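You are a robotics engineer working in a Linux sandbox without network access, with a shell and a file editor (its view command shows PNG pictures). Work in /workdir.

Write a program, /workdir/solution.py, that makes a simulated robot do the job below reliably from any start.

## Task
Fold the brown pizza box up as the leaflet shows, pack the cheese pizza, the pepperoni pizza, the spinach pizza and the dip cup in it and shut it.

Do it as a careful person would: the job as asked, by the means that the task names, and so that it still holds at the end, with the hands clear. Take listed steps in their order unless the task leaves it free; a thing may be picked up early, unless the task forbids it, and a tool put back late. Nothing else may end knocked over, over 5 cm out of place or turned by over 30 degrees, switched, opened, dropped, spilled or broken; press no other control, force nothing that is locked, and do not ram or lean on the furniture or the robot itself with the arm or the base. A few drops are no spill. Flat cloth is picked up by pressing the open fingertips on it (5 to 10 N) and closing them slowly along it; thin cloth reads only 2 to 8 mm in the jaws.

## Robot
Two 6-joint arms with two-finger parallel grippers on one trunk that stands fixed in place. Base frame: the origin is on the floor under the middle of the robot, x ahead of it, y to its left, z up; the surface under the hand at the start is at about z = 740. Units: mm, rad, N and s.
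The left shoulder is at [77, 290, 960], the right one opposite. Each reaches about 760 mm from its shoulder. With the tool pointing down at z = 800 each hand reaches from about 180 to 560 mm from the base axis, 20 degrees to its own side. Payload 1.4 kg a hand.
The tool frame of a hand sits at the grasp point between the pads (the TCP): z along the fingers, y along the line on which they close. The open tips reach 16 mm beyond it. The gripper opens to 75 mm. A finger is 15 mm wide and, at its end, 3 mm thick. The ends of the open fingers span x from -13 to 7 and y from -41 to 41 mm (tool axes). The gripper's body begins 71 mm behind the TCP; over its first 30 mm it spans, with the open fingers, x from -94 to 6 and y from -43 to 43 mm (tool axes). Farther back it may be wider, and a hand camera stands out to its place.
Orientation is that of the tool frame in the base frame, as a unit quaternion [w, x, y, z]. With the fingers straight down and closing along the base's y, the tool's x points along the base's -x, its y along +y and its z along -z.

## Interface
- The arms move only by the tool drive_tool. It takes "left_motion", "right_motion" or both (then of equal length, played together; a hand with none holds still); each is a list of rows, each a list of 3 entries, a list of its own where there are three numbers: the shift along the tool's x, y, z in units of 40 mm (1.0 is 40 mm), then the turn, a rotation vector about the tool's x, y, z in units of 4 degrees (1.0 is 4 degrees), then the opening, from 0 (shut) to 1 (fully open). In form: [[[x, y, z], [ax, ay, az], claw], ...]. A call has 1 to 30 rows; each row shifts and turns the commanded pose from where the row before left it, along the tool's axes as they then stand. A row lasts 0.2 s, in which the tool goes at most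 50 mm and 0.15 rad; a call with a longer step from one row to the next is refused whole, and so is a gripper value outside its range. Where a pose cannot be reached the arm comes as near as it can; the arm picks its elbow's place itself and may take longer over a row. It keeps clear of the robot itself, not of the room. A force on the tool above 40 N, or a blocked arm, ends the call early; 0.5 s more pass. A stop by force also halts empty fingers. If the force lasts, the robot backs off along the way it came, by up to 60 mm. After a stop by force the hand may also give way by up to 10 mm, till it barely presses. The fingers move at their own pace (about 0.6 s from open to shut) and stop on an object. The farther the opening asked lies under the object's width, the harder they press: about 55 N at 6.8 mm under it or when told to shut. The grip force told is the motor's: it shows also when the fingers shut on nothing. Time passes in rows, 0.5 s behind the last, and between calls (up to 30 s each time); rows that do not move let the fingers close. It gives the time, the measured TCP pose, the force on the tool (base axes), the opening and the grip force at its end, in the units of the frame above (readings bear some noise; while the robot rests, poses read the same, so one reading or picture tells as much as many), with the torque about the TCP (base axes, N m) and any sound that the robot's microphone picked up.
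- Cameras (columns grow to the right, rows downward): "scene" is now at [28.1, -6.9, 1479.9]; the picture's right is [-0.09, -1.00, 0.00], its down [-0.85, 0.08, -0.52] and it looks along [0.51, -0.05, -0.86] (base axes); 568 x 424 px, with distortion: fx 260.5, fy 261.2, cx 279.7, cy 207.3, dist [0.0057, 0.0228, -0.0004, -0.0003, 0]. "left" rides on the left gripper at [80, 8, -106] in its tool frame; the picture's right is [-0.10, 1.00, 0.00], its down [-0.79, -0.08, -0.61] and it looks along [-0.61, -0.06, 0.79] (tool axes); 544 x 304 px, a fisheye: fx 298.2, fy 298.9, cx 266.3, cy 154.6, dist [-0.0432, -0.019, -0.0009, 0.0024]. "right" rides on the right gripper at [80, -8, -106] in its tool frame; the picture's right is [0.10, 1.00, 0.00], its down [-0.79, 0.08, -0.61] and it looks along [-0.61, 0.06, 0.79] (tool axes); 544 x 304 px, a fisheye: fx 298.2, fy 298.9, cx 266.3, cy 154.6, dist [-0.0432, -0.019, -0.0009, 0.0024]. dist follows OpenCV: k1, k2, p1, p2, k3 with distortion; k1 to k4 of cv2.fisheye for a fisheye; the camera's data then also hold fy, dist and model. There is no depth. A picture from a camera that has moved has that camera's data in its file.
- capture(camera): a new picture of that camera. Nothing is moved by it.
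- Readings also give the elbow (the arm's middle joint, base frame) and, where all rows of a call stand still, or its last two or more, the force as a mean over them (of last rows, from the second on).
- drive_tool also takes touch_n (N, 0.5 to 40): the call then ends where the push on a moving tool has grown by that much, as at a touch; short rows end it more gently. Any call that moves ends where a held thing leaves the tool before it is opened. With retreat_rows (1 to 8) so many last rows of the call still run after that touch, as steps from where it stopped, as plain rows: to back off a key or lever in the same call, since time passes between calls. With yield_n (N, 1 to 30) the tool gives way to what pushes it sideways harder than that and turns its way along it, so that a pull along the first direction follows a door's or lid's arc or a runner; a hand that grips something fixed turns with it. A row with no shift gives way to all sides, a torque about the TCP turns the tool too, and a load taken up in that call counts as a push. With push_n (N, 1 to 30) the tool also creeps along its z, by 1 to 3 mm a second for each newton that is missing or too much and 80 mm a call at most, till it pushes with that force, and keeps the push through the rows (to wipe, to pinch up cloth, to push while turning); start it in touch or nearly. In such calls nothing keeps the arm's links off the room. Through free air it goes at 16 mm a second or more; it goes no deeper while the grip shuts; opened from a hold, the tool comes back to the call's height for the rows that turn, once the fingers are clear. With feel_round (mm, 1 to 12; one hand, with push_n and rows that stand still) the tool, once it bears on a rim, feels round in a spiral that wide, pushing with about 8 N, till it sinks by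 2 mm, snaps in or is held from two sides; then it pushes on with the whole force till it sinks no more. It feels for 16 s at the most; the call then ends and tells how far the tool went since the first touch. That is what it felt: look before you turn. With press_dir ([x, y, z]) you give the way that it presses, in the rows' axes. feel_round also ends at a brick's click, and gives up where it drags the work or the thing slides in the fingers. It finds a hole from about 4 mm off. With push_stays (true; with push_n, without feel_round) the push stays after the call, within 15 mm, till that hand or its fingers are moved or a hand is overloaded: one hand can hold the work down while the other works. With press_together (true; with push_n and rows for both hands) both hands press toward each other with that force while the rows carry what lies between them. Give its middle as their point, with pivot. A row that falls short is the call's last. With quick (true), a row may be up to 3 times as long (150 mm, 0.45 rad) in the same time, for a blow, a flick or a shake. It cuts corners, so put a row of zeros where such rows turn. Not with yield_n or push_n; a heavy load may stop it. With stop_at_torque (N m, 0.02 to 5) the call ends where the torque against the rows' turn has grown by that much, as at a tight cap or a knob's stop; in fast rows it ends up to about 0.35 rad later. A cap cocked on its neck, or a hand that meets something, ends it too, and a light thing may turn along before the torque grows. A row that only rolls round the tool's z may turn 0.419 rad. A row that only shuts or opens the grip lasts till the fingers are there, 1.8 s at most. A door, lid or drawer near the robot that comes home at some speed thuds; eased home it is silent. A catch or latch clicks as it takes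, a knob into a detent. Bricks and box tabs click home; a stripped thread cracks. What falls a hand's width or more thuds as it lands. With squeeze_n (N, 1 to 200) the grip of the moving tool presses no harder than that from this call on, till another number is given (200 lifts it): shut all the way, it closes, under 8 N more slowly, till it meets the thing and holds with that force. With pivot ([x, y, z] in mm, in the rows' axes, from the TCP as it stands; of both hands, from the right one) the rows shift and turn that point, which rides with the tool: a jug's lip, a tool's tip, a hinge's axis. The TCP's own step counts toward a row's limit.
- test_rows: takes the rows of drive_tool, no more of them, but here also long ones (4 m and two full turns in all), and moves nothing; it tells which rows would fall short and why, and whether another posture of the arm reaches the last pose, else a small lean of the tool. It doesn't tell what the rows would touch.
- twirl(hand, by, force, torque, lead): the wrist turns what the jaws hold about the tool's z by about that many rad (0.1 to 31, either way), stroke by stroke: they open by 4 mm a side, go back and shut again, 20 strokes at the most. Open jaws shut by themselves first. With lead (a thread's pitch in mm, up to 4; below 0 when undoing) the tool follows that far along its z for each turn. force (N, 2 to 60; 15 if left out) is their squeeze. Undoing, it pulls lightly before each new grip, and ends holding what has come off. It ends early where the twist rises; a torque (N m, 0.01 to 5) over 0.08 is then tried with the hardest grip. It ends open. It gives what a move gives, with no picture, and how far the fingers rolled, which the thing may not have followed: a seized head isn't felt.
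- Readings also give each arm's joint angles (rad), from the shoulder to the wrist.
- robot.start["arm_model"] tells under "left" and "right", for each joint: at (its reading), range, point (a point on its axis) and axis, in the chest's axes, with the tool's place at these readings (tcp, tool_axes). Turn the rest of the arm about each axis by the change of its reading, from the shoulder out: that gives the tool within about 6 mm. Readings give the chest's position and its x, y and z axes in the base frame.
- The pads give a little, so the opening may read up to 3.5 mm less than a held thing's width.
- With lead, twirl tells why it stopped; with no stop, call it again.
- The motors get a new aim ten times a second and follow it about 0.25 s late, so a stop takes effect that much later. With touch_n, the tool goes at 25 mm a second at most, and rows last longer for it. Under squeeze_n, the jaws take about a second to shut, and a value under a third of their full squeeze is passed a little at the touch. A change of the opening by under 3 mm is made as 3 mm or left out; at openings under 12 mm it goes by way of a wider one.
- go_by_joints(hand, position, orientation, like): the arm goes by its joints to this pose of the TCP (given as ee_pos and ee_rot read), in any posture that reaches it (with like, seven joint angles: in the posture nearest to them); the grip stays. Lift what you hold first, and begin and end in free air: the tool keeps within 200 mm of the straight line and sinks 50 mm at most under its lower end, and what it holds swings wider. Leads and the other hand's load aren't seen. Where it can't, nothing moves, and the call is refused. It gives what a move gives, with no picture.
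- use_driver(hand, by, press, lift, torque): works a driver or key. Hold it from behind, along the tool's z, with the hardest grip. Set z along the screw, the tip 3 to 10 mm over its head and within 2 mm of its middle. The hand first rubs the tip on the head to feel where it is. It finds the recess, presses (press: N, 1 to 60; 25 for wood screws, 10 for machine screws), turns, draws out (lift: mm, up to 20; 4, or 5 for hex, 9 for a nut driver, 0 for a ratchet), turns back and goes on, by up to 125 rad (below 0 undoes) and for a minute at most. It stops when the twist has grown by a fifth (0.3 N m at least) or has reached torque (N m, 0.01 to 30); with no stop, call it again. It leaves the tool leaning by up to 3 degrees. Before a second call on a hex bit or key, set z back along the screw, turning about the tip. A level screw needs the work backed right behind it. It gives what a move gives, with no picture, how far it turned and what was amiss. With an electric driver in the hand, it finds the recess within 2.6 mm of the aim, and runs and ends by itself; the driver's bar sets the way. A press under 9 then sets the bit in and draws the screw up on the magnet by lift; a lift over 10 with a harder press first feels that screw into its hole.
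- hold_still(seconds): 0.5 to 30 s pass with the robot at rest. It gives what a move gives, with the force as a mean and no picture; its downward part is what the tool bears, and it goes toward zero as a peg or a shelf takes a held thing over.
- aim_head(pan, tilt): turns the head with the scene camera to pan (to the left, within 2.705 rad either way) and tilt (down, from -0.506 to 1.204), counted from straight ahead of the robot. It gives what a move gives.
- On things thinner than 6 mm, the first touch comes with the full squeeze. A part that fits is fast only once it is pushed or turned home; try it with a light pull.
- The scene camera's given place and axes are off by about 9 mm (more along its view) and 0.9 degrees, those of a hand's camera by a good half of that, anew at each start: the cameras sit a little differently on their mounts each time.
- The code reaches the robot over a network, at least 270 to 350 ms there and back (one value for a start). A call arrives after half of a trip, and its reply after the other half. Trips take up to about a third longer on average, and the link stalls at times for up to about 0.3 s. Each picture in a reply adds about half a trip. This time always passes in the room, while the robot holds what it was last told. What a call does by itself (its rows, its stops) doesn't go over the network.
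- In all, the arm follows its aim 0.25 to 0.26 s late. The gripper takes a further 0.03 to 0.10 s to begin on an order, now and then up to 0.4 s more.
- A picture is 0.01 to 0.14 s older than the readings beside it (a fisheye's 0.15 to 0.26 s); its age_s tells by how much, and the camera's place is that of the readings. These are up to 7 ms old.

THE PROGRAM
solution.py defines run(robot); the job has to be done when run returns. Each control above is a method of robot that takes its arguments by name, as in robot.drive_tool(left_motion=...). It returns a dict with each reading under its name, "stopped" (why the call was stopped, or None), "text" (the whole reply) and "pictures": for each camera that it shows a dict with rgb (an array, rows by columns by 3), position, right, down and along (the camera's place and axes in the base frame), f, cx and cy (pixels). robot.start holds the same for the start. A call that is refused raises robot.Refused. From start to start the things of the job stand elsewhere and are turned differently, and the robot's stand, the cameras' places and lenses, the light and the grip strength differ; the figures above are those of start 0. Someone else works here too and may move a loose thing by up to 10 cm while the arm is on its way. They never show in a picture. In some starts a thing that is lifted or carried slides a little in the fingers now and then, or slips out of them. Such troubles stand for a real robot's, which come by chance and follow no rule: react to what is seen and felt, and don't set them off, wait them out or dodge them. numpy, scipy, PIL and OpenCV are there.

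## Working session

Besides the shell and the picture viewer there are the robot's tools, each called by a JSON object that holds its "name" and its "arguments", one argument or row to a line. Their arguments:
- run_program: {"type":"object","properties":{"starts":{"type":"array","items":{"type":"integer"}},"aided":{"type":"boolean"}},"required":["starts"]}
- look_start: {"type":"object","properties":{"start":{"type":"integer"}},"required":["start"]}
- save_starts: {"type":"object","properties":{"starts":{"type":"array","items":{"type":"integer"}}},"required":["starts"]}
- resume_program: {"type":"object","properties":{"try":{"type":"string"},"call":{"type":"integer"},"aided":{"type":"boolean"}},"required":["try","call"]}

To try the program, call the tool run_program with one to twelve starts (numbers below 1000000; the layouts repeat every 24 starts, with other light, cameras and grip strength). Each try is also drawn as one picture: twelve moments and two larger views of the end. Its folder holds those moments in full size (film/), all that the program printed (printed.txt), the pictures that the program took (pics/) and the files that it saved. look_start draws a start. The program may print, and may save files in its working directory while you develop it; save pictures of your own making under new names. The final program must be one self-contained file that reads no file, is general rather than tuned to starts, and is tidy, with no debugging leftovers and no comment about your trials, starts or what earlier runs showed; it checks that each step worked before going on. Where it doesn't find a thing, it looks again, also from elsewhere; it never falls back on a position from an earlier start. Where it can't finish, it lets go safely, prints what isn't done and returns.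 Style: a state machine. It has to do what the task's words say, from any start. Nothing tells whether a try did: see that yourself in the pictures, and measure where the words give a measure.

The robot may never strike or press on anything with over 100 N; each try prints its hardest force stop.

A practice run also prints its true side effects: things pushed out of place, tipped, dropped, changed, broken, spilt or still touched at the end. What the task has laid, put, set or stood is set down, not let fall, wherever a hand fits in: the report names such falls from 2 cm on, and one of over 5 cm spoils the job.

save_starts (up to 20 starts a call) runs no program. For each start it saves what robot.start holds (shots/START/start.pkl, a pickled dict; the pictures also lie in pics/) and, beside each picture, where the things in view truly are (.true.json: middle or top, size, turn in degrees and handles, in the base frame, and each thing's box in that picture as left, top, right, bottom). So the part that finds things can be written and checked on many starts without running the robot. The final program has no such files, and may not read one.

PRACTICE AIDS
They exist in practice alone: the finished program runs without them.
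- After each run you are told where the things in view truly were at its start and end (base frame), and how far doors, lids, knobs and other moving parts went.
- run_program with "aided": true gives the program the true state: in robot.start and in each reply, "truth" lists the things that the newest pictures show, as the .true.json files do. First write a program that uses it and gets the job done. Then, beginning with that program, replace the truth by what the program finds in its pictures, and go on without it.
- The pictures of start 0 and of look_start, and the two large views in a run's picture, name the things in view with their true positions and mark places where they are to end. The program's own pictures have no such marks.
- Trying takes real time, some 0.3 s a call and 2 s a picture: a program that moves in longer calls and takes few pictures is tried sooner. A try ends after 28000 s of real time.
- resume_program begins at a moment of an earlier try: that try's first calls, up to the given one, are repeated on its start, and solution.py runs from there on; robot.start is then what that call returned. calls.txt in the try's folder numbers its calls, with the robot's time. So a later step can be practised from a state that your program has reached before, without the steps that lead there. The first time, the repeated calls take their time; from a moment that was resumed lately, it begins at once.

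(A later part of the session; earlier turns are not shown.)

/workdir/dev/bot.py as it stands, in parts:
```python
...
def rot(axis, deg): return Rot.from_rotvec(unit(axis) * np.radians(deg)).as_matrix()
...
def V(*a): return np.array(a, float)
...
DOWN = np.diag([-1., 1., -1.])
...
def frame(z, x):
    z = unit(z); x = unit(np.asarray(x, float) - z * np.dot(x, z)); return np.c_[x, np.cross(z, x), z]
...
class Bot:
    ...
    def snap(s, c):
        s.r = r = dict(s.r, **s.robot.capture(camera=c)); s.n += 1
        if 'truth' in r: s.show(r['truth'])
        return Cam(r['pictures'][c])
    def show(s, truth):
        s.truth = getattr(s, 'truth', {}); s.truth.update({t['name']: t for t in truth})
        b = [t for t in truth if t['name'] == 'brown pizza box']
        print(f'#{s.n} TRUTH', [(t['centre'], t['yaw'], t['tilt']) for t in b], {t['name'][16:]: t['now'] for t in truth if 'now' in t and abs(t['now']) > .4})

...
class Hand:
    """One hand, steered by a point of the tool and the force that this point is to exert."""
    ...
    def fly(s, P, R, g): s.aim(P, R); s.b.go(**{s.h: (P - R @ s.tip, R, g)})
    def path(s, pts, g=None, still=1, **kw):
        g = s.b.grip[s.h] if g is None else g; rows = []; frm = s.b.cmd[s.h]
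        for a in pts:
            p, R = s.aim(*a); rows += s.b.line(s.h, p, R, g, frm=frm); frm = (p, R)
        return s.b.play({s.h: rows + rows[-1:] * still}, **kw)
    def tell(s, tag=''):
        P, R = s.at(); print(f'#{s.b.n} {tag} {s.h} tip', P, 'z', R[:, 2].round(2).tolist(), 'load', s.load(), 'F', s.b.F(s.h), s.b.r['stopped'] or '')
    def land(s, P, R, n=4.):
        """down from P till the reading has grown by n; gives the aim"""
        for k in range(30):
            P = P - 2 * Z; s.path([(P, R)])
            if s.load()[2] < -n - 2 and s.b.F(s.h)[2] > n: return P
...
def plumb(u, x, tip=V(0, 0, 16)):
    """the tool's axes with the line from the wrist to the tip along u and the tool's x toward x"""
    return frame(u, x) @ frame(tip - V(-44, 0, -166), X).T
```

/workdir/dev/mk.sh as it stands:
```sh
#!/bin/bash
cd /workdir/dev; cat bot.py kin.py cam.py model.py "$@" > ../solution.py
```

```bash
cd /workdir/dev; tail -2 ../runs/026_start4/calls.txt | cut -c1-100
cat > e10.py <<'E'
def run(robot):
    b = Bot(robot); b.verbose = False; L, Rt = Hand(b, 'left'), Hand(b, 'right'); b.grip['right'] = 0
    c = V(430, -130, 740); B = rot(Z, 6)
    W = lambda x, y, z: c + B @ V(x, y, z); d = B @ X
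    def tool(th): return B @ rot(Y, th - 90) @ frame(-Z, -Y)
    def at(th, r): return W(-91.5, 0, 1.5) + r * (B @ rot(Y, th) @ -X)
    p = Rt.at()[0]; Rt.path([(p + (at(85, 30) - p) * k / 12, tool(85)) for k in range(1, 13)])
    last = 85
    for th, t, back in ((108, 30, 75), (108, 60, 80), (108, 120, 85), (108, 240, 85), (60, 0, 75), (40, 0, 65), (25, 0, 55), (108, 0, 70)):
        Rt.path([(at(a, 30), tool(a)) for a in np.linspace(last, th, 8)]); print('hold', t, end=' '); b.snap('right'); print('   ', b.r['right_moment'], b.r['right_force'])
        for k in range(t // 30): robot.hold_still(seconds=30)
        last = back; Rt.path([(at(a, 30), tool(a)) for a in np.linspace(th, last, 5)])
        Rt.path([(at(last, 30), tool(last))], g=.6, still=4); print('free', end=' '); b.snap('right')
        Rt.path([(at(last, 30), tool(last))], g=0, still=4)
E
./mk.sh e10.py; sed -i "s/abs(t\['now'\]) > .4/abs(t['now']) > 1.5/" bot.py; ./mk.sh e10.py
```

```text
81 141.7 s capture
82 144.3 s drive_tool
```

{"name": "resume_program", "arguments": {
  "try": "026_start4",
  "call": 82,
  "aided": true
}}

```text
start 4: the program crashed; ended at 663 s after 47 calls; force stops 0; side effects: pizza box left side is still touched; picture: runs/027_start4/film.png
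truly, at the start (base frame, mm): brown pizza box middle [466.0, -72.0, 741.0], turned 5.0 degrees; cheese pizza middle [469.0, 381.0, 760.0], turned -53.0 degrees; brown pizza box inside top [466.0, -70.0, 743.0], turned 5.0 degrees; pepperoni pizza middle [594.0, -483.0, 760.0], turned 113.0 degrees; spinach pizza middle [548.0, 441.0, 760.0], turned 27.0 degrees; dip cup middle [498.0, -454.0, 762.0], turned 73.0 degrees; brown pizza box left front ear middle [362.0, -204.0, 741.0], turned to -0.0 degrees (shut 90.0, open 0.0); brown pizza box left side middle [351.0, -82.0, 741.0], turned to 0.0 degrees (shut 90.0, open 0.0); brown pizza box front wall middle [477.0, -192.0, 741.0], turned to -0.0 degrees (shut 90.0, open 0.0); brown pizza box wall top middle [479.0, -219.0, 741.0], turned to -0.0 degrees (shut 90.0, open 0.0); brown pizza box inner wall middle [482.0, -246.0, 741.0], turned to 0.0 degrees (shut 90.0, open 0.0); brown pizza box left back ear middle [340.0, 37.0, 741.0], turned to 0.0 degrees (shut 90.0, open 0.0); brown pizza box right front ear middle [592.0, -183.0, 741.0], turned to -0.0 degrees (shut 90.0, open 0.0); brown pizza box back wall middle [454.0, 49.0, 741.0], turned to -0.0 degrees (shut 90.0, open 0.0); brown pizza box right side middle [581.0, -61.0, 741.0], turned to 0.0 degrees (shut 90.0, open 0.0); brown pizza box lid flap middle [433.0, 274.0, 741.0], turned to 0.0 degrees (shut 90.0, open 0.0)
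truly, at the end (base frame, mm): brown pizza box middle [418.0, -141.0, 742.0], turned 5.0 degrees; cheese pizza middle [469.0, 381.0, 760.0], turned -53.0 degrees; brown pizza box inside top [418.0, -139.0, 743.0], turned 5.0 degrees; pepperoni pizza middle [594.0, -483.0, 760.0], turned 113.0 degrees; spinach pizza middle [548.0, 441.0, 760.0], turned 27.0 degrees; dip cup middle [498.0, -454.0, 762.0], turned 73.0 degrees; brown pizza box left side middle [310.0, -150.0, 758.0], turned to 44.5 degrees (shut 90.0, open 0.0); brown pizza box left back ear middle [299.0, -31.0, 758.0], turned to 0.0 degrees (shut 90.0, open 0.0); brown pizza box left front ear middle [321.0, -272.0, 758.0], turned to -0.0 degrees (shut 90.0, open 0.0); brown pizza box back wall middle [407.0, -20.0, 742.0], turned to -0.0 degrees (shut 90.0, open 0.0); brown pizza box front wall middle [429.0, -261.0, 742.0], turned to 0.7 degrees (shut 90.0, open 0.0); brown pizza box wall top middle [431.0, -288.0, 742.0], turned to 0.1 degrees (shut 90.0, open 0.0); brown pizza box inner wall middle [434.0, -315.0, 743.0], turned to 0.1 degrees (shut 90.0, open 0.0); brown pizza box left lid wing middle [291.0, 88.0, 742.0], turned to 0.0 degrees (shut 90.0, open 0.0); brown pizza box right side middle [533.0, -130.0, 742.0], turned to 0.5 degrees (shut 90.0, open 0.0); brown pizza box lid middle [397.0, 95.0, 741.0], turned to -0.0 degrees (shut 90.0, open 0.0)
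truly, parts that move: brown pizza box left front ear turns from 90 (shut) to 0 (open) degrees: -0 at the start, -0 to -0 on the way, -0 at the end; brown pizza box left side turns from 90 (shut) to 0 (open) degrees: 0 at the start, 0 to 108.7 on the way, 44.5 at the end; brown pizza box front wall turns from 90 (shut) to 0 (open) degrees: -0 at the start, -0 to 1 on the way, 0.7 at the end; brown pizza box wall top turns from 90 (shut) to 0 (open) degrees: -0 at the start, -0 to 0.2 on the way, 0.1 at the end; brown pizza box inner wall turns from 90 (shut) to 0 (open) degrees: 0 at the start, 0 to 0.1 on the way, 0.1 at the end; brown pizza box left back ear turns from 90 (shut) to 0 (open) degrees: 0 at the start, 0 to 0 on the way, 0 at the end; brown pizza box right front ear turns from 90 (shut) to 0 (open) degrees: -0 at the start, -0 to 1.2 on the way, 0.4 at the end; brown pizza box back wall turns from 90 (shut) to 0 (open) degrees: -0 at the start, -0.5 to -0 on the way, -0 at the end
hold 30 #3 TRUTH [([442.0, -122.0, 741.0], 6.0, 0)] {'left side': 104.1}
    [0.36, -0.33, 0.02] [3.2, 1.9, 22.7]
free #6 TRUTH [([423.0, -130.0, 742.0], 6.0, 0)] {'left side': 61.2}
hold 60 #9 TRUTH [([428.0, -131.0, 741.0], 4.0, 0)] {'left side': 107.0}
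    [0.54, -0.23, -0.15] [0.6, -0.7, 14.6]
free #12 TRUTH [([412.0, -134.0, 742.0], 6.0, 0)] {'left side': 63.2}
hold 120 #15 TRUTH [([425.0, -133.0, 741.0], 4.0, 0)] {'left side': 107.8}
    [0.4, -0.13, -0.08] [0.2, -0.6, 14.4]
free #18 TRUTH [([415.0, -137.0, 742.0], 5.0, 0)] {'left side': 63.7}
hold 240 #21 TRUTH [([425.0, -137.0, 741.0], 5.0, 0)] {'left side': 107.8}
    [0.39, -0.19, -0.06] [0.3, -0.5, 12.3]
free #24 TRUTH [([414.0, -140.0, 742.0], 6.0, 0)] {'left side': 64.4}
hold 0 #27 TRUTH [([420.0, -141.0, 742.0], 6.0, 0)] {'left side': 60.9}
    [-0.19, -0.01, 0.12] [0.2, 0.6, 3.8]
free #30 TRUTH [([426.0, -139.0, 742.0], 5.0, 0)] {'left side': 63.9}
   !! ["right hand out of reach, approached as far as the arm can: row 8 (row 8: the arm would meet the robot's body; short by 3.0 mm and 0.052 rad)"]
Traceback (most recent call last):
  File "solution.py", line 208, in run
    Rt.path([(at(a, 30), tool(a)) for a in np.linspace(last, th, 8)]); print('hold', t, end=' '); b.snap('right'); print('   ', b.r['right_moment'], b.r['right_force'])
    ~~~~~~~^^^^^^^^^^^^^^^^^^^^^^^^^^^^^^^^^^^^^^^^^^^^^^^^^^^^^^^^^^
  File "solution.py", line 104, in path
    return s.b.play({s.h: rows + rows[-1:] * still}, **kw)
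           ~~~~~~~~^^^^^^^^^^^^^^^^^^^^^^^^^^^^^^^^^^^^^^^
  File "solution.py", line 43, in play
    if any('short' in l for l in extra) and getattr(s, 'strict', True): raise RuntimeError('short')
                                                                        ^^^^^^^^^^^^^^^^^^^^^^^^^^^
RuntimeError: short
```

```bash
cd /workdir/dev; tail -5 ../runs/027_start4/calls.txt | cut -c1-100
cat > e10.py <<'E'
def run(robot):
    b = Bot(robot); b.verbose = False; L, Rt = Hand(b, 'left'), Hand(b, 'right'); b.grip['right'] = .6
    c = V(426, -139, 740); B = rot(Z, 5)
    W = lambda x, y, z: c + B @ V(x, y, z); d = B @ X
    def at(th, r, off=0, y=-20): return W(-91.5, y, 1.5) + B @ rot(Y, th) @ V(-r, 0, -off)
    p, R = Rt.at(); Rt.path([(p - R[:, 2] * 70, R)])
    Rr = plumb(-Z, -B @ Y); Rt.path([(W(-80, -20, 80), Rr)], g=0)
    Rl = B @ rot(X, -40) @ rot(Y, 0) @ rot(Z, -30) @ DOWN
    L.fly(W(30, 60, 60), Rl, 0.); P = L.land(W(30, 60, 22), Rl); L.path([(P + 8 * Z, Rl, -Z * k - d * k / 8) for k in (8, 16, 26)]); L.tell('hold')
    for th in (35, 15, 0):
        Rt.path([(W(-85, -20, 70), Rr), (at(65, 38, -12), Rr)] + [(at(a, 38, -4), Rr, B @ rot(Y, a) @ Z * -(65 - a) * .2) for a in np.linspace(60, th, 8)]); Rt.tell(); b.snap('right')
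        Rt.path([(at(a, 38, -4), Rr) for a in np.linspace(th, 85, 8)] + [(W(-85, -20, 70), Rr)]); print('free', end=' '); b.snap('right')
    Rt.path([(W(-150, -20, 70), Rr), (W(-150, -20, 15), Rr), (at(40, 38, 15), Rr)])
    last = 45
    for th in (120, 150, 180):
        Rt.path([(at(a, 36, 4), Rr, B @ rot(Y, a) @ Z * (a * .08)) for a in np.arange(last, th + 1, 5)], still=3); Rt.tell(); b.snap('right'); last = 75
        Rt.path([(at(a, 36, 4), Rr) for a in np.linspace(th, 60, 12)]); print('free', end=' '); b.snap('right')
E
./mk.sh e10.py
```

```text
125 656.3 s drive_tool
126 658.4 s drive_tool
127 658.7 s capture
128 660.9 s drive_tool
129 663.3 s drive_tool
```

{"name": "resume_program", "arguments": {
  "try": "027_start4",
  "call": 127,
  "aided": true
}}

```text
start 4: the program ran to its end; ended at 728 s after 37 calls; force stops 0; side effects: pizza box is still touched; picture: runs/028_start4/film.png
truly, at the start (base frame, mm): brown pizza box middle [466.0, -72.0, 741.0], turned 5.0 degrees; cheese pizza middle [469.0, 381.0, 760.0], turned -53.0 degrees; brown pizza box inside top [466.0, -70.0, 743.0], turned 5.0 degrees; pepperoni pizza middle [594.0, -483.0, 760.0], turned 113.0 degrees; spinach pizza middle [548.0, 441.0, 760.0], turned 27.0 degrees; dip cup middle [498.0, -454.0, 762.0], turned 73.0 degrees; brown pizza box left front ear middle [362.0, -204.0, 741.0], turned to -0.0 degrees (shut 90.0, open 0.0); brown pizza box left side middle [351.0, -82.0, 741.0], turned to 0.0 degrees (shut 90.0, open 0.0); brown pizza box front wall middle [477.0, -192.0, 741.0], turned to -0.0 degrees (shut 90.0, open 0.0); brown pizza box wall top middle [479.0, -219.0, 741.0], turned to -0.0 degrees (shut 90.0, open 0.0); brown pizza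 box inner wall middle [482.0, -246.0, 741.0], turned to 0.0 degrees (shut 90.0, open 0.0); brown pizza box left back ear middle [340.0, 37.0, 741.0], turned to 0.0 degrees (shut 90.0, open 0.0); brown pizza box right front ear middle [592.0, -183.0, 741.0], turned to -0.0 degrees (shut 90.0, open 0.0); brown pizza box back wall middle [454.0, 49.0, 741.0], turned to -0.0 degrees (shut 90.0, open 0.0); brown pizza box right side middle [581.0, -61.0, 741.0], turned to 0.0 degrees (shut 90.0, open 0.0); brown pizza box lid flap middle [433.0, 274.0, 741.0], turned to 0.0 degrees (shut 90.0, open 0.0)
truly, at the end (base frame, mm): brown pizza box middle [425.0, -139.0, 741.0], turned 5.0 degrees; cheese pizza middle [469.0, 381.0, 760.0], turned -53.0 degrees; brown pizza box inside top [425.0, -138.0, 743.0], turned 5.0 degrees; pepperoni pizza middle [594.0, -483.0, 760.0], turned 113.0 degrees; spinach pizza middle [548.0, 441.0, 760.0], turned 27.0 degrees; brown pizza box left side middle [335.0, -147.0, 766.0], turned to 92.2 degrees (shut 90.0, open 0.0); brown pizza box back wall middle [414.0, -19.0, 741.0], turned to 0.0 degrees (shut 90.0, open 0.0); brown pizza box left front ear middle [326.0, -264.0, 766.0], turned to -41.5 degrees (shut 90.0, open 0.0); brown pizza box right back ear middle [529.0, -9.0, 742.0], turned to -0.0 degrees (shut 90.0, open 0.0); brown pizza box right side middle [540.0, -129.0, 742.0], turned to 0.5 degrees (shut 90.0, open 0.0); brown pizza box left back ear middle [307.0, -36.0, 766.0], turned to -41.5 degrees (shut 90.0, open 0.0); brown pizza box front wall middle [436.0, -260.0, 742.0], turned to 0.4 degrees (shut 90.0, open 0.0); brown pizza box lid middle [404.0, 96.0, 742.0], turned to -0.0 degrees (shut 90.0, open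 0.0); brown pizza box wall top middle [438.0, -287.0, 742.0], turned to 0.1 degrees (shut 90.0, open 0.0); brown pizza box right lid wing middle [509.0, 109.0, 742.0], turned to 0.0 degrees (shut 90.0, open 0.0); brown pizza box inner wall middle [441.0, -314.0, 742.0], turned to 0.1 degrees (shut 90.0, open 0.0)
truly, parts that move: brown pizza box left front ear turns from 90 (shut) to 0 (open) degrees: -0 at the start, -78.9 to -0 on the way, -41.5 at the end; brown pizza box left side turns from 90 (shut) to 0 (open) degrees: 0 at the start, 0 to 162.1 on the way, 92.2 at the end; brown pizza box front wall turns from 90 (shut) to 0 (open) degrees: -0 at the start, -0 to 1 on the way, 0.4 at the end; brown pizza box wall top turns from 90 (shut) to 0 (open) degrees: -0 at the start, -0 to 0.1 on the way, 0.1 at the end; brown pizza box inner wall turns from 90 (shut) to 0 (open) degrees: 0 at the start, 0 to 0.1 on the way, 0.1 at the end; brown pizza box left back ear turns from 90 (shut) to 0 (open) degrees: 0 at the start, -78.9 to 0 on the way, -41.5 at the end; brown pizza box right front ear turns from 90 (shut) to 0 (open) degrees: -0 at the start, -0 to 1.2 on the way, 1.2 at the end; brown pizza box back wall turns from 90 (shut) to 0 (open) degrees: -0 at the start, -0.4 to -0 on the way, 0 at the end
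#12 hold left tip [445.7 -70.2 744.3] z [0.04, -0.63, -0.77] load [ -4.8   1.9 -22.7] F [ 5.7 -1.  17.3] 
#13  right tip [ 298.6 -173.9  764.1] z [-0.05, 0.22, -0.97] load [-2.   0.4  2.1] F [ 5.3  0.5 -0.2] 
#14 TRUTH [([425.0, -139.0, 741.0], 4.0, 0)] {'left side': 28.8}
free #16 TRUTH [([425.0, -139.0, 741.0], 4.0, 0)] {'left side': 48.2}
#17  right tip [ 290.8 -175.5  752.9] z [-0.06, 0.22, -0.97] load [-1.2  0.6 -3.2] F [ 0.9 -0.6  3.6] 
#18 TRUTH [([425.0, -139.0, 741.0], 5.0, 0)] {'left side': 11.9}
free #20 TRUTH [([425.0, -139.0, 741.0], 5.0, 0)] {'left side': 31.5}
#21  right tip [ 286.7 -176.   742.9] z [-0.06, 0.22, -0.97] load [ 1.4  0.5 -4.7] F [-0.5 -0.7  3.3] 
#22 TRUTH [([425.0, -139.0, 741.0], 5.0, 0)] {'left side': 31.5}
free #24 TRUTH [([425.0, -139.0, 741.0], 5.0, 0)] {'left side': 44.4}
#26  right tip [ 354.7 -165.1  774.8] z [-0.01, 0.24, -0.97] load [6.5 0.3 1.4] F [-10.3  -3.3   1.2] 
#27 TRUTH [([425.0, -139.0, 741.0], 5.0, 0)] {'left side': 121.7}
free #29 TRUTH [([425.0, -139.0, 741.0], 5.0, 0)] {'left side': 64.7}
#30  right tip [ 369.  -164.   764.8] z [-0.01, 0.23, -0.97] load [  5.6   0.7 -13.2] F [-5.5  0.4 14.4] 
#31 TRUTH [([425.0, -139.0, 741.0], 5.0, 0)] {'left side': 146.9, 'left front ear': -27.9, 'left back ear': -27.9}
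free #33 TRUTH [([425.0, -139.0, 741.0], 5.0, 0)] {'left side': 80.4, 'left front ear': -10.8, 'left back ear': -10.8}
#34  right tip [ 372.6 -162.7  750.2] z [-0.01, 0.24, -0.97] load [  0.9   0.  -26.8] F [-2.5  2.  32.7] 
#35 TRUTH [([425.0, -139.0, 741.0], 5.0, 0)] {'left side': 162.1, 'left front ear': -78.9, 'left back ear': -78.9}
free #37 TRUTH [([425.0, -139.0, 741.0], 5.0, 0)] {'left side': 92.2, 'left front ear': -41.5, 'left back ear': -41.5}
```

```bash
cd /workdir; ls; ls dev runs; cat dev/bot.py
```

```text
dev
pics
runs
shots
solution.py
start0
dev:
D.npy
base.py
bot.py
cam.py
crop.py
e1.py
e10.py
e2.py
e3.py
e4.py
e5.py
e6.py
e7.py
e8.py
e9.py
fitpair.py
fitpair2.py
fitpair3.py
fitpair4.py
fitpair5.py
kin.py
last.sh
lib0.py
mk.sh
model.py
mont.py

runs:
003_start4
004_start12
005_start12
006_start2
007_start2
008_start8
009_start4
010_start4
011_start4
012_start5
013_start5
014_start12
015_start4
016_start4
017_start4
018_start4
019_start4
020_start4
021_start4
022_start4
023_start4
024_start4
025_start4
026_start4
027_start4
028_start4
import time, pickle
import numpy as np, cv2
from scipy.spatial.transform import Rotation as Rot
np.set_printoptions(precision=1, suppress=True, linewidth=200)

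def unit(v):
    v = np.asarray(v, float); return v / np.linalg.norm(v)
def quat_R(q): return Rot.from_quat([q[1], q[2], q[3], q[0]]).as_matrix()
def R_quat(R):
    q = Rot.from_matrix(R).as_quat(); return [float(q[3]), float(q[0]), float(q[1]), float(q[2])]
def rot(axis, deg): return Rot.from_rotvec(unit(axis) * np.radians(deg)).as_matrix()
def rvec(R): return Rot.from_matrix(R).as_rotvec()
def rmat(w): return Rot.from_rotvec(w).as_matrix()
def V(*a): return np.array(a, float)
X, Y, Z = np.eye(3)
DOWN = np.diag([-1., 1., -1.])
HANDS = ('left', 'right')
def frame(z, x):
    z = unit(z); x = unit(np.asarray(x, float) - z * np.dot(x, z)); return np.c_[x, np.cross(z, x), z]
KNOWN = ('clock', 'left_', 'right_', 'chest', 'head pan', 'left joints allow', 'right joints allow', 'stops so far')

class Bot:
    def __init__(s, robot, model=None):
        s.robot = robot; s.r = robot.start; s.cmd = {}; s.grip = {}; s.arm = {}; s.n = 0; s.log = []; s.verbose = True
        model = robot.start.get('arm_model') or MODEL
        for h in HANDS:
            s.cmd[h] = s.pose(h); s.grip[h] = float(np.clip(s.r[h + '_width'] / 75, 0, 1))
            s.arm[h] = Arm(model[h], V(0, 0, 960))
    def pose(s, h): return np.array(s.r[h + '_ee_pos'], float), quat_R(s.r[h + '_ee_rot'])
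    def q(s, h): return np.array(s.r[h + '_joint angles'])[Arm.USED]
    def F(s, h): return np.array(s.r[h + '_force'])
    def play(s, paths, **kw):
        """paths: hand -> list of (p, R, grip), one for each row"""
        n = max(len(v) for v in paths.values()); rows = {}
        for h, path in paths.items():
            path = list(path) + [path[-1]] * (n - len(path)); p0, R0 = s.cmd[h]; rows[h] = []
            for p, R, g in path:
                rows[h].append([(R0.T @ (p - p0) / 40).tolist(), (np.degrees(rvec(R0.T @ R)) / 4).tolist(), float(g)]); p0, R0 = p, R
        for i in range(0, n, 30):
            s.r = s.robot.drive_tool(**{h + '_motion': v[i:i + 30] for h, v in rows.items()}, **kw); s.n += 1
            extra = [l for l in s.r['text'].split('\n') if not l.startswith(KNOWN)]
            if extra: print('   !!', [e[:200] for e in extra])
            if any('short' in l for l in extra) and getattr(s, 'strict', True): raise RuntimeError('short')
            if s.r['stopped']: break
        for h, path in paths.items():
            p, R, g = path[-1]; pm, Rm = s.pose(h); s.cmd[h] = (p, R); s.grip[h] = g
            s.log.append((h, p, R, kw, {k: v for k, v in s.r.items() if k.startswith(h)})); pickle.dump(s.log, open('log.pkl', 'wb'))
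            if s.verbose: print(f'#{s.n} t={s.r["clock"]}', h, 'at', pm, 'err', pm - p, 'rot', np.degrees(rvec(Rm @ R.T)), 'F', s.F(h), 'w', s.r[h + '_width'], s.r[h + '_finger_force'], s.r['stopped'] or '')
            if s.r['stopped'] or any('short' in l for l in extra): s.cmd[h] = (pm, Rm)
            elif 'push_n' in kw: s.cmd[h] = (pm, R)
        return s.r
    def line(s, h, p, R=None, g=None, step=40, turn=.13, n=1, frm=None):
        p0, R0 = frm or s.cmd[h]; p = np.array(p, float); R = R0 if R is None else R; g = s.grip[h] if g is None else g
        w = rvec(R @ R0.T); n = max(n, int(np.ceil(max(np.linalg.norm(p - p0) / step, np.linalg.norm(w) / turn))))
        return [(p0 + (p - p0) * k / n, rmat(w * k / n) @ R0, g) for k in range(1, n + 1)]
    def arc(s, h, p, R, g=None):
        A = s.arm[h]; g = s.grip[h] if g is None else g; p = np.array(p, float)
        q0, _ = A.ik(*s.cmd[h], s.q(h), margin=0); q1, e = A.ik(p, R)
        if e > 1: print('   unreachable', h, p, e)
        for n in range(1, 200):
            P = [A.fk(q0 + (q1 - q0) * k / n) for k in range(n + 1)]
            if all(np.linalg.norm(a[0] - b[0]) < 42 and np.linalg.norm(rvec(a[1].T @ b[1])) < .135 for a, b in zip(P, P[1:])): break
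        return [(a, b, g) for a, b in P[1:]]
    def go(s, **goals): return s.play({h: s.arc(h, *v) for h, v in goals.items()})
    def move(s, h, p, R=None, g=None, step=40, n=1, **kw): return s.play({h: s.line(h, p, R, g, step, n=n)}, **kw)
    def by(s, h, d, **kw): return s.move(h, s.cmd[h][0] + d, **kw)
    def press(s, h, f, d=None, n=4, down=-Z, **kw):
        R = s.cmd[h][1]; d = np.zeros(3) if d is None else d
        return s.play({h: s.line(h, s.cmd[h][0] + d, n=n)}, push_n=f, press_dir=(R.T @ down).tolist(), **kw)
    def snap(s, c):
        s.r = r = dict(s.r, **s.robot.capture(camera=c)); s.n += 1
        if 'truth' in r: s.show(r['truth'])
        return Cam(r['pictures'][c])
    def show(s, truth):
        s.truth = getattr(s, 'truth', {}); s.truth.update({t['name']: t for t in truth})
        b = [t for t in truth if t['name'] == 'brown pizza box']
        print(f'#{s.n} TRUTH', [(t['centre'], t['yaw'], t['tilt']) for t in b], {t['name'][16:]: t['now'] for t in truth if 'now' in t and abs(t['now']) > 1.5})

KP = V(290, 400, 260, 20, 18, 8)
class Hand:
    """One hand, steered by a point of the tool and the force that this point is to exert."""
    def __init__(s, b, h): s.b = b; s.h = h; s.A = b.arm[h]; s.tip = V(0, 0, 16); s.q = b.q(h); s.base = V(60, 300 if h == 'left' else -300, 0)
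    def aim(s, P, R, f=None):
        p = P - R @ s.tip; q, e = s.A.ik(p, R, s.q)
        if e > 1: q, e = s.A.ik(p, R)
        if e > 1: raise RuntimeError(f'unreachable {s.h} {P} {e}')
        s.q = q
        if f is None: return p, R
        _, _, pts, axs = s.A.fk(q, True)
        return s.A.fk(q + np.cross(axs, P - pts) @ f / 1000 / KP)
    def at(s):
        p, R = s.b.pose(s.h); return p + R @ s.tip, R
    def load(s):
        """force that the tip exerts, from the joints' deflection"""
        q = s.b.q(s.h); pm, Rm = s.b.pose(s.h); p, R = s.b.cmd[s.h]; _, _, J = s.A.jac(q)
        dq = np.linalg.solve(J, np.r_[p - pm, rvec(R @ Rm.T)]); _, _, pts, axs = s.A.fk(q, True)
        Jt = np.cross(axs, pm + Rm @ s.tip - pts) / 1000; w = 1 / V(.5, 1.5, 1.2, .14, .12, .07)
        return np.linalg.lstsq(Jt * w[:, None], KP * dq * w, rcond=None)[0]
    def fly(s, P, R, g): s.aim(P, R); s.b.go(**{s.h: (P - R @ s.tip, R, g)})
    def path(s, pts, g=None, still=1, **kw):
        g = s.b.grip[s.h] if g is None else g; rows = []; frm = s.b.cmd[s.h]
        for a in pts:
            p, R = s.aim(*a); rows += s.b.line(s.h, p, R, g, frm=frm); frm = (p, R)
        return s.b.play({s.h: rows + rows[-1:] * still}, **kw)
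    def tell(s, tag=''):
        P, R = s.at(); print(f'#{s.b.n} {tag} {s.h} tip', P, 'z', R[:, 2].round(2).tolist(), 'load', s.load(), 'F', s.b.F(s.h), s.b.r['stopped'] or '')
    def land(s, P, R, n=4.):
        """down from P till the reading has grown by n; gives the aim"""
        for k in range(30):
            P = P - 2 * Z; s.path([(P, R)])
            if s.load()[2] < -n - 2 and s.b.F(s.h)[2] > n: return P
    def give(s, P, R):
        """mm that the tip gives way for each N"""
        s.aim(P, R); _, _, pts, axs = s.A.fk(s.q, True); J = np.cross(axs, P - pts)
        return J.T @ (J / KP[:, None]) / 1000
def plumb(u, x, tip=V(0, 0, 16)):
    """the tool's axes with the line from the wrist to the tip along u and the tool's x toward x"""
    return frame(u, x) @ frame(tip - V(-44, 0, -166), X).T
```

```bash
cd /workdir; cat dev/kin.py dev/cam.py; cat dev/e8.py; cat dev/e10.py; cat dev/mk.sh dev/last.sh dev/crop.py dev/base.py
```

```text
class Arm:
    """Kinematics of one arm from the model that the robot tells."""
    USED = [0, 1, 3, 4, 5, 6]
    def __init__(s, model, chest):
        u = s.USED
        s.at = np.array(model['at'])[u]; s.lo, s.hi = np.array(model['range'])[u].T
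        s.point = np.array(model['point'])[u] + chest
        s.axis = np.array([unit(model['axis'][i]) for i in u])
        s.tcp = np.array(model['tcp']) + chest
        U, _, V = np.linalg.svd(np.array(model['tool_axes']).T); s.R0 = U @ V
        s.K = [np.cross(np.eye(3), a) for a in s.axis]; s.K2 = [k @ k for k in s.K]
    def fk(s, q, full=False):
        R = np.eye(3); t = np.zeros(3); pts = []; axs = []
        for i in range(6):
            pts.append(R @ s.point[i] + t); axs.append(R @ s.axis[i])
            a = q[i] - s.at[i]; Ri = np.eye(3) + np.sin(a) * s.K[i] + (1 - np.cos(a)) * s.K2[i]
            t = t + R @ (s.point[i] - Ri @ s.point[i]); R = R @ Ri
        p = R @ s.tcp + t
        if full: return p, R @ s.R0, np.array(pts), np.array(axs)
        return p, R @ s.R0
    def jac(s, q):
        p, R, pts, axs = s.fk(q, True)
        return p, R, np.r_[np.cross(axs, p - pts).T, axs.T]
    def ik(s, p, R, q=None, margin=0.03, it=40):
        q = np.array([0, .4, 1.7, 1.0, 1.57, 0] if q is None else q, float); W = np.array([1, 1, 1, 200, 200, 200.])
        for k in range(it):
            pk, Rk, J = s.jac(q)
            e = np.r_[p - pk, rvec(R @ Rk.T)] * W; err = np.linalg.norm(e)
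            if err < .1: break
            J = J * W[:, None]; d = np.linalg.solve(J.T @ J + 30 * np.eye(6), J.T @ e)
            q = np.clip(q + d * min(1, .4 / np.abs(d).max()), s.lo + margin, s.hi - margin)
        return q, err
    BALLS = np.array([[0, -7, 20, 13, 10, 38], [0, -6, 20, -33, 8, 40], [0, -5, 42, -54, 8, 38], [0, -66, 31, -57, 10, 36], [0, -105, 36, -76, 9, 9],
                      [0, -17, 44, -98, 8, 0], [0, -46, 15, -120, 25, 0], [0, 79, 15, -129, 13, 2], [0, 80, 10, -102, 13, 2], [0, 39, 26, -107, 9, 3], [1, -76, 23, -15, 20, 0], [1, 2, 25, 4, 26, 0],
                      [1, 72, 21, 7, 19, 0], [2, -3, 40, 4, 22, 0], [2, -11, 8, -68, 34, 0], [2, -9, 12, -140, 28, 0]], float)
    def balls(s, q, g):
        p, R, pts, axs = s.fk(q, True); W = p + R @ V(-44, 0, -166)
        O = np.array([p, W, pts[3]]); F = np.array([R, frame(np.cross(-axs[4], axs[3]), -axs[4]), frame(pts[3] - pts[2], np.cross(axs[3], pts[3] - pts[2]))])
        B = s.BALLS; k = B[:, 0].astype(int); c = B[:, 1:4] + np.outer(B[:, 5] * g, Y)
        return np.concatenate([O[k] + np.einsum('nij,nj->ni', F[k], c * [1, m, 1]) for m in (1, -1)]), np.tile(B[:, 4], 2)
def apart(a, b): return (np.linalg.norm(a[0][:, None] - b[0], axis=-1) - a[1][:, None] - b[1]).min()
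HULL = np.array([[-20, 4, -12, 3, 37], [0, 4, -12, 6, 37], [-45, 8, -42, 5, 37], [0, 18, -50, 7, 37], [-88, 12, -66, 7, 28], [-85, 35, -82, 10, 0], [-3, 35, -82, 10, 0], [80, 12, -108, 24, 0], [40, 10, -108, 14, 0]], float)
def hull(A, q, g):
    """spheres that hold the hand, all but its fingertips"""
    p, R = A.fk(q); c = HULL[:, :3] + np.outer(HULL[:, 4] * g, Y); C, r = A.balls(q, g); k = np.tile(A.BALLS[:, 0] > 0, 2)
    return np.r_[p + c @ R.T, p + (c * [1, -1, 1]) @ R.T, C[k]], np.r_[HULL[:, 3], HULL[:, 3], r[k]]
class Cam:
    def __init__(s, pic):
        s.rgb = pic.get('rgb'); s.p = np.array(pic['position'], float)
        U, _, V = np.linalg.svd(np.c_[pic['right'], pic['down'], pic['along']]); s.R = U @ V
        s.f = np.array([pic['f'], pic.get('fy', pic['f'])]); s.c = np.array([pic['cx'], pic['cy']])
        s.k = np.array(pic.get('dist', [0] * 5), float); s.fish = pic.get('model') == 'fisheye'
    def pixels(s, C):
        C = np.asarray(C, float); k = s.k
        if s.fish:
            r = np.hypot(C[..., 0], C[..., 1]) + 1e-9; t = np.minimum(np.arctan2(r, C[..., 2]), 1.45); t2 = t * t
            uv = C[..., :2] * (t * (1 + t2 * (k[0] + t2 * (k[1] + t2 * (k[2] + t2 * k[3])))) / r)[..., None]
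        else:
            z = np.maximum(C[..., 2], 1e-3); x = C[..., 0] / z; y = C[..., 1] / z; r2 = x * x + y * y
            g = 1 + r2 * (k[0] + r2 * (k[1] + r2 * k[4]))
            uv = np.stack([x * g + 2 * k[2] * x * y + k[3] * (r2 + 2 * x * x), y * g + k[2] * (r2 + 2 * y * y) + 2 * k[3] * x * y], -1)
        return uv * s.f + s.c
    def project(s, P): return s.pixels((np.asarray(P, float) - s.p) @ s.R)
    def rays(s, uv):
        uv = np.asarray(uv, float); sh = uv.shape[:-1]; K = np.array([[s.f[0], 0, s.c[0]], [0, s.f[1], s.c[1]], [0, 0, 1]])
        if s.fish:
            d = (uv - s.c) / s.f; td = np.linalg.norm(d, axis=-1) + 1e-9; t = td.copy(); k = s.k
            for _ in range(12):
                t2 = t * t; t = np.minimum(td / (1 + t2 * (k[0] + t2 * (k[1] + t2 * (k[2] + t2 * k[3])))), 1.45)
            v = np.concatenate([d * (np.sin(t) / td)[..., None], np.cos(t)[..., None]], -1)
        else:
            n = cv2.undistortPoints(uv.reshape(-1, 1, 2), K, s.k).reshape(sh + (2,))
            v = np.concatenate([n, np.ones(sh + (1,))], -1); v /= np.linalg.norm(v, axis=-1, keepdims=True)
        return v @ s.R.T
    def on_plane(s, uv, z):
        v = s.rays(uv); return s.p + v * ((z - s.p[2]) / v[..., 2])[..., None]
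    def warp(s, P):
        uv = s.project(P).astype(np.float32)
        return cv2.remap(s.rgb, uv[..., 0], uv[..., 1], cv2.INTER_LINEAR)
def run(robot):
    b = Bot(robot); b.verbose = False; L, Rt = Hand(b, 'left'), Hand(b, 'right')
    t = [t for t in robot.start['truth'] if t['name'] == 'brown pizza box'][0]; c = V(*t['centre'][:2], 740); B = rot(Z, t['yaw'])
    W = lambda x, y, z: c + B @ V(x, y, z); d = B @ X
    Rl = B @ rot(X, -40) @ rot(Y, 10) @ rot(Z, -30) @ DOWN
    Rt.tip = V(4, 37.5, 16); Rr = plumb(-Z, -B @ Y, Rt.tip)
    Rr = rot(Z, np.degrees(np.arctan2(np.cross(-Rr[:, 1], d)[2], -Rr[:, 1] @ d))) @ Rr
    print(Rt.give(W(-140, 50, 0), Rr) * 10, Rr * 10)
    Rt.fly(W(-148, 50, 40), Rr, 1.)
    L.fly(W(20, 50, 50), Rl, 0.)
    P = L.land(W(20, 50, 22), Rl); L.tell('land'); L.path([(P + 8 * Z, Rl, -Z * k - d * k / 5) for k in (8, 16, 26)]); L.tell('hold')
    P = W(-148, 50, 14)
    for k in range(20):
        P = P - 1.5 * Z; Rt.path([(P, Rr)])
        if b.F('right')[2] > 4.5: break
    Rt.tell(); b.snap('right')
    for k in range(5):
        E = P + d * min(k + 1, 2) * 4; Rt.path([(E, Rr, d * (3 * k + j)) for j in (1, 2, 3)]); Rt.tell(f'push {k}')
    b.snap('right')
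    for ths in ((5, 10), (15, 20), (25, 30), (35, 40, 45)):
        pts = []
        for th in ths:
            a = np.radians(th); u = d * np.cos(a) - Z * np.sin(a); n = d * np.sin(a) + Z * np.cos(a); pts.append((E + 48 * (d - u), Rr, u * 15 + n * 7))
        Rt.path(pts, still=0); Rt.tell(f'lift {th}'); b.snap('right')
    Rt.path([(E + 48 * (d - u) - d * k + Z * 0, Rr) for k in (0, 20, 40)]); b.snap('right'); L.tell()
def run(robot):
    b = Bot(robot); b.verbose = False; L, Rt = Hand(b, 'left'), Hand(b, 'right'); b.grip['right'] = .6
    c = V(426, -139, 740); B = rot(Z, 5)
    W = lambda x, y, z: c + B @ V(x, y, z); d = B @ X
    def at(th, r, off=0, y=-20): return W(-91.5, y, 1.5) + B @ rot(Y, th) @ V(-r, 0, -off)
    p, R = Rt.at(); Rt.path([(p - R[:, 2] * 70, R)])
    Rr = plumb(-Z, -B @ Y); Rt.path([(W(-80, -20, 80), Rr)], g=0)
    Rl = B @ rot(X, -40) @ rot(Y, 0) @ rot(Z, -30) @ DOWN
    L.fly(W(30, 60, 60), Rl, 0.); P = L.land(W(30, 60, 22), Rl); L.path([(P + 8 * Z, Rl, -Z * k - d * k / 8) for k in (8, 16, 26)]); L.tell('hold')
    for th in (35, 15, 0):
        Rt.path([(W(-85, -20, 70), Rr), (at(65, 38, -12), Rr)] + [(at(a, 38, -4), Rr, B @ rot(Y, a) @ Z * -(65 - a) * .2) for a in np.linspace(60, th, 8)]); Rt.tell(); b.snap('right')
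        Rt.path([(at(a, 38, -4), Rr) for a in np.linspace(th, 85, 8)] + [(W(-85, -20, 70), Rr)]); print('free', end=' '); b.snap('right')
    Rt.path([(W(-150, -20, 70), Rr), (W(-150, -20, 15), Rr), (at(40, 38, 15), Rr)])
    last = 45
    for th in (120, 150, 180):
        Rt.path([(at(a, 36, 4), Rr, B @ rot(Y, a) @ Z * (a * .08)) for a in np.arange(last, th + 1, 5)], still=3); Rt.tell(); b.snap('right'); last = 75
        Rt.path([(at(a, 36, 4), Rr) for a in np.linspace(th, 60, 12)]); print('free', end=' '); b.snap('right')
#!/bin/bash
cd /workdir/dev; cat bot.py kin.py cam.py model.py "$@" > ../solution.py
#!/bin/bash
# montage of the pictures of the last run: cols scale [from] [to]
d=$(ls -d /workdir/runs/*/ | tail -1); cd $d/pics; echo $d
python3 /workdir/dev/mont.py ${1:-3} ${2:-1} $(ls *.png | grep -v ^000 | tail -n +${3:-1} | head -n ${4:-99})
import sys,glob
from PIL import Image, ImageDraw
d=sorted(glob.glob('/workdir/runs/*/'))[-1]
cam=sys.argv[1]; box=list(map(int,sys.argv[2:6])); sc=float(sys.argv[6]); cols=int(sys.argv[7])
fs=[f for f in sorted(glob.glob(d+f'pics/*_{cam}.png')) if '/000_' not in f]
if len(sys.argv)>8: fs=eval('fs['+sys.argv[8]+']')
w,h=int((box[2]-box[0])*sc),int((box[3]-box[1])*sc)
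W=Image.new('RGB',(w*cols,h*((len(fs)+cols-1)//cols)))
for i,f in enumerate(fs):
    W.paste(Image.open(f).crop(box).resize((w,h),Image.LANCZOS),((i%cols)*w,(i//cols)*h)); ImageDraw.Draw(W).text(((i%cols)*w+2,(i//cols)*h),f[-14:],fill=(255,255,0))
W.save('/tmp/m.png')
import json, glob
from PIL import Image
for f in ['bot.py','kin.py','cam.py']: exec(open('/workdir/dev/'+f).read())
def loadpic(f):
    d=json.load(open(f.replace('.png','.json'))); d['rgb']=np.array(Image.open(f).convert('RGB')); return d
def start(s): return pickle.load(open(f'/workdir/shots/{s}/start.pkl','rb'))
def truth(s):
    th={}
    for c in ['scene','left','right']:
        for t in json.load(open(f'/workdir/shots/{s}/pics/000_{c}.true.json'))['things']: th[t['name']]=t
    return th
```

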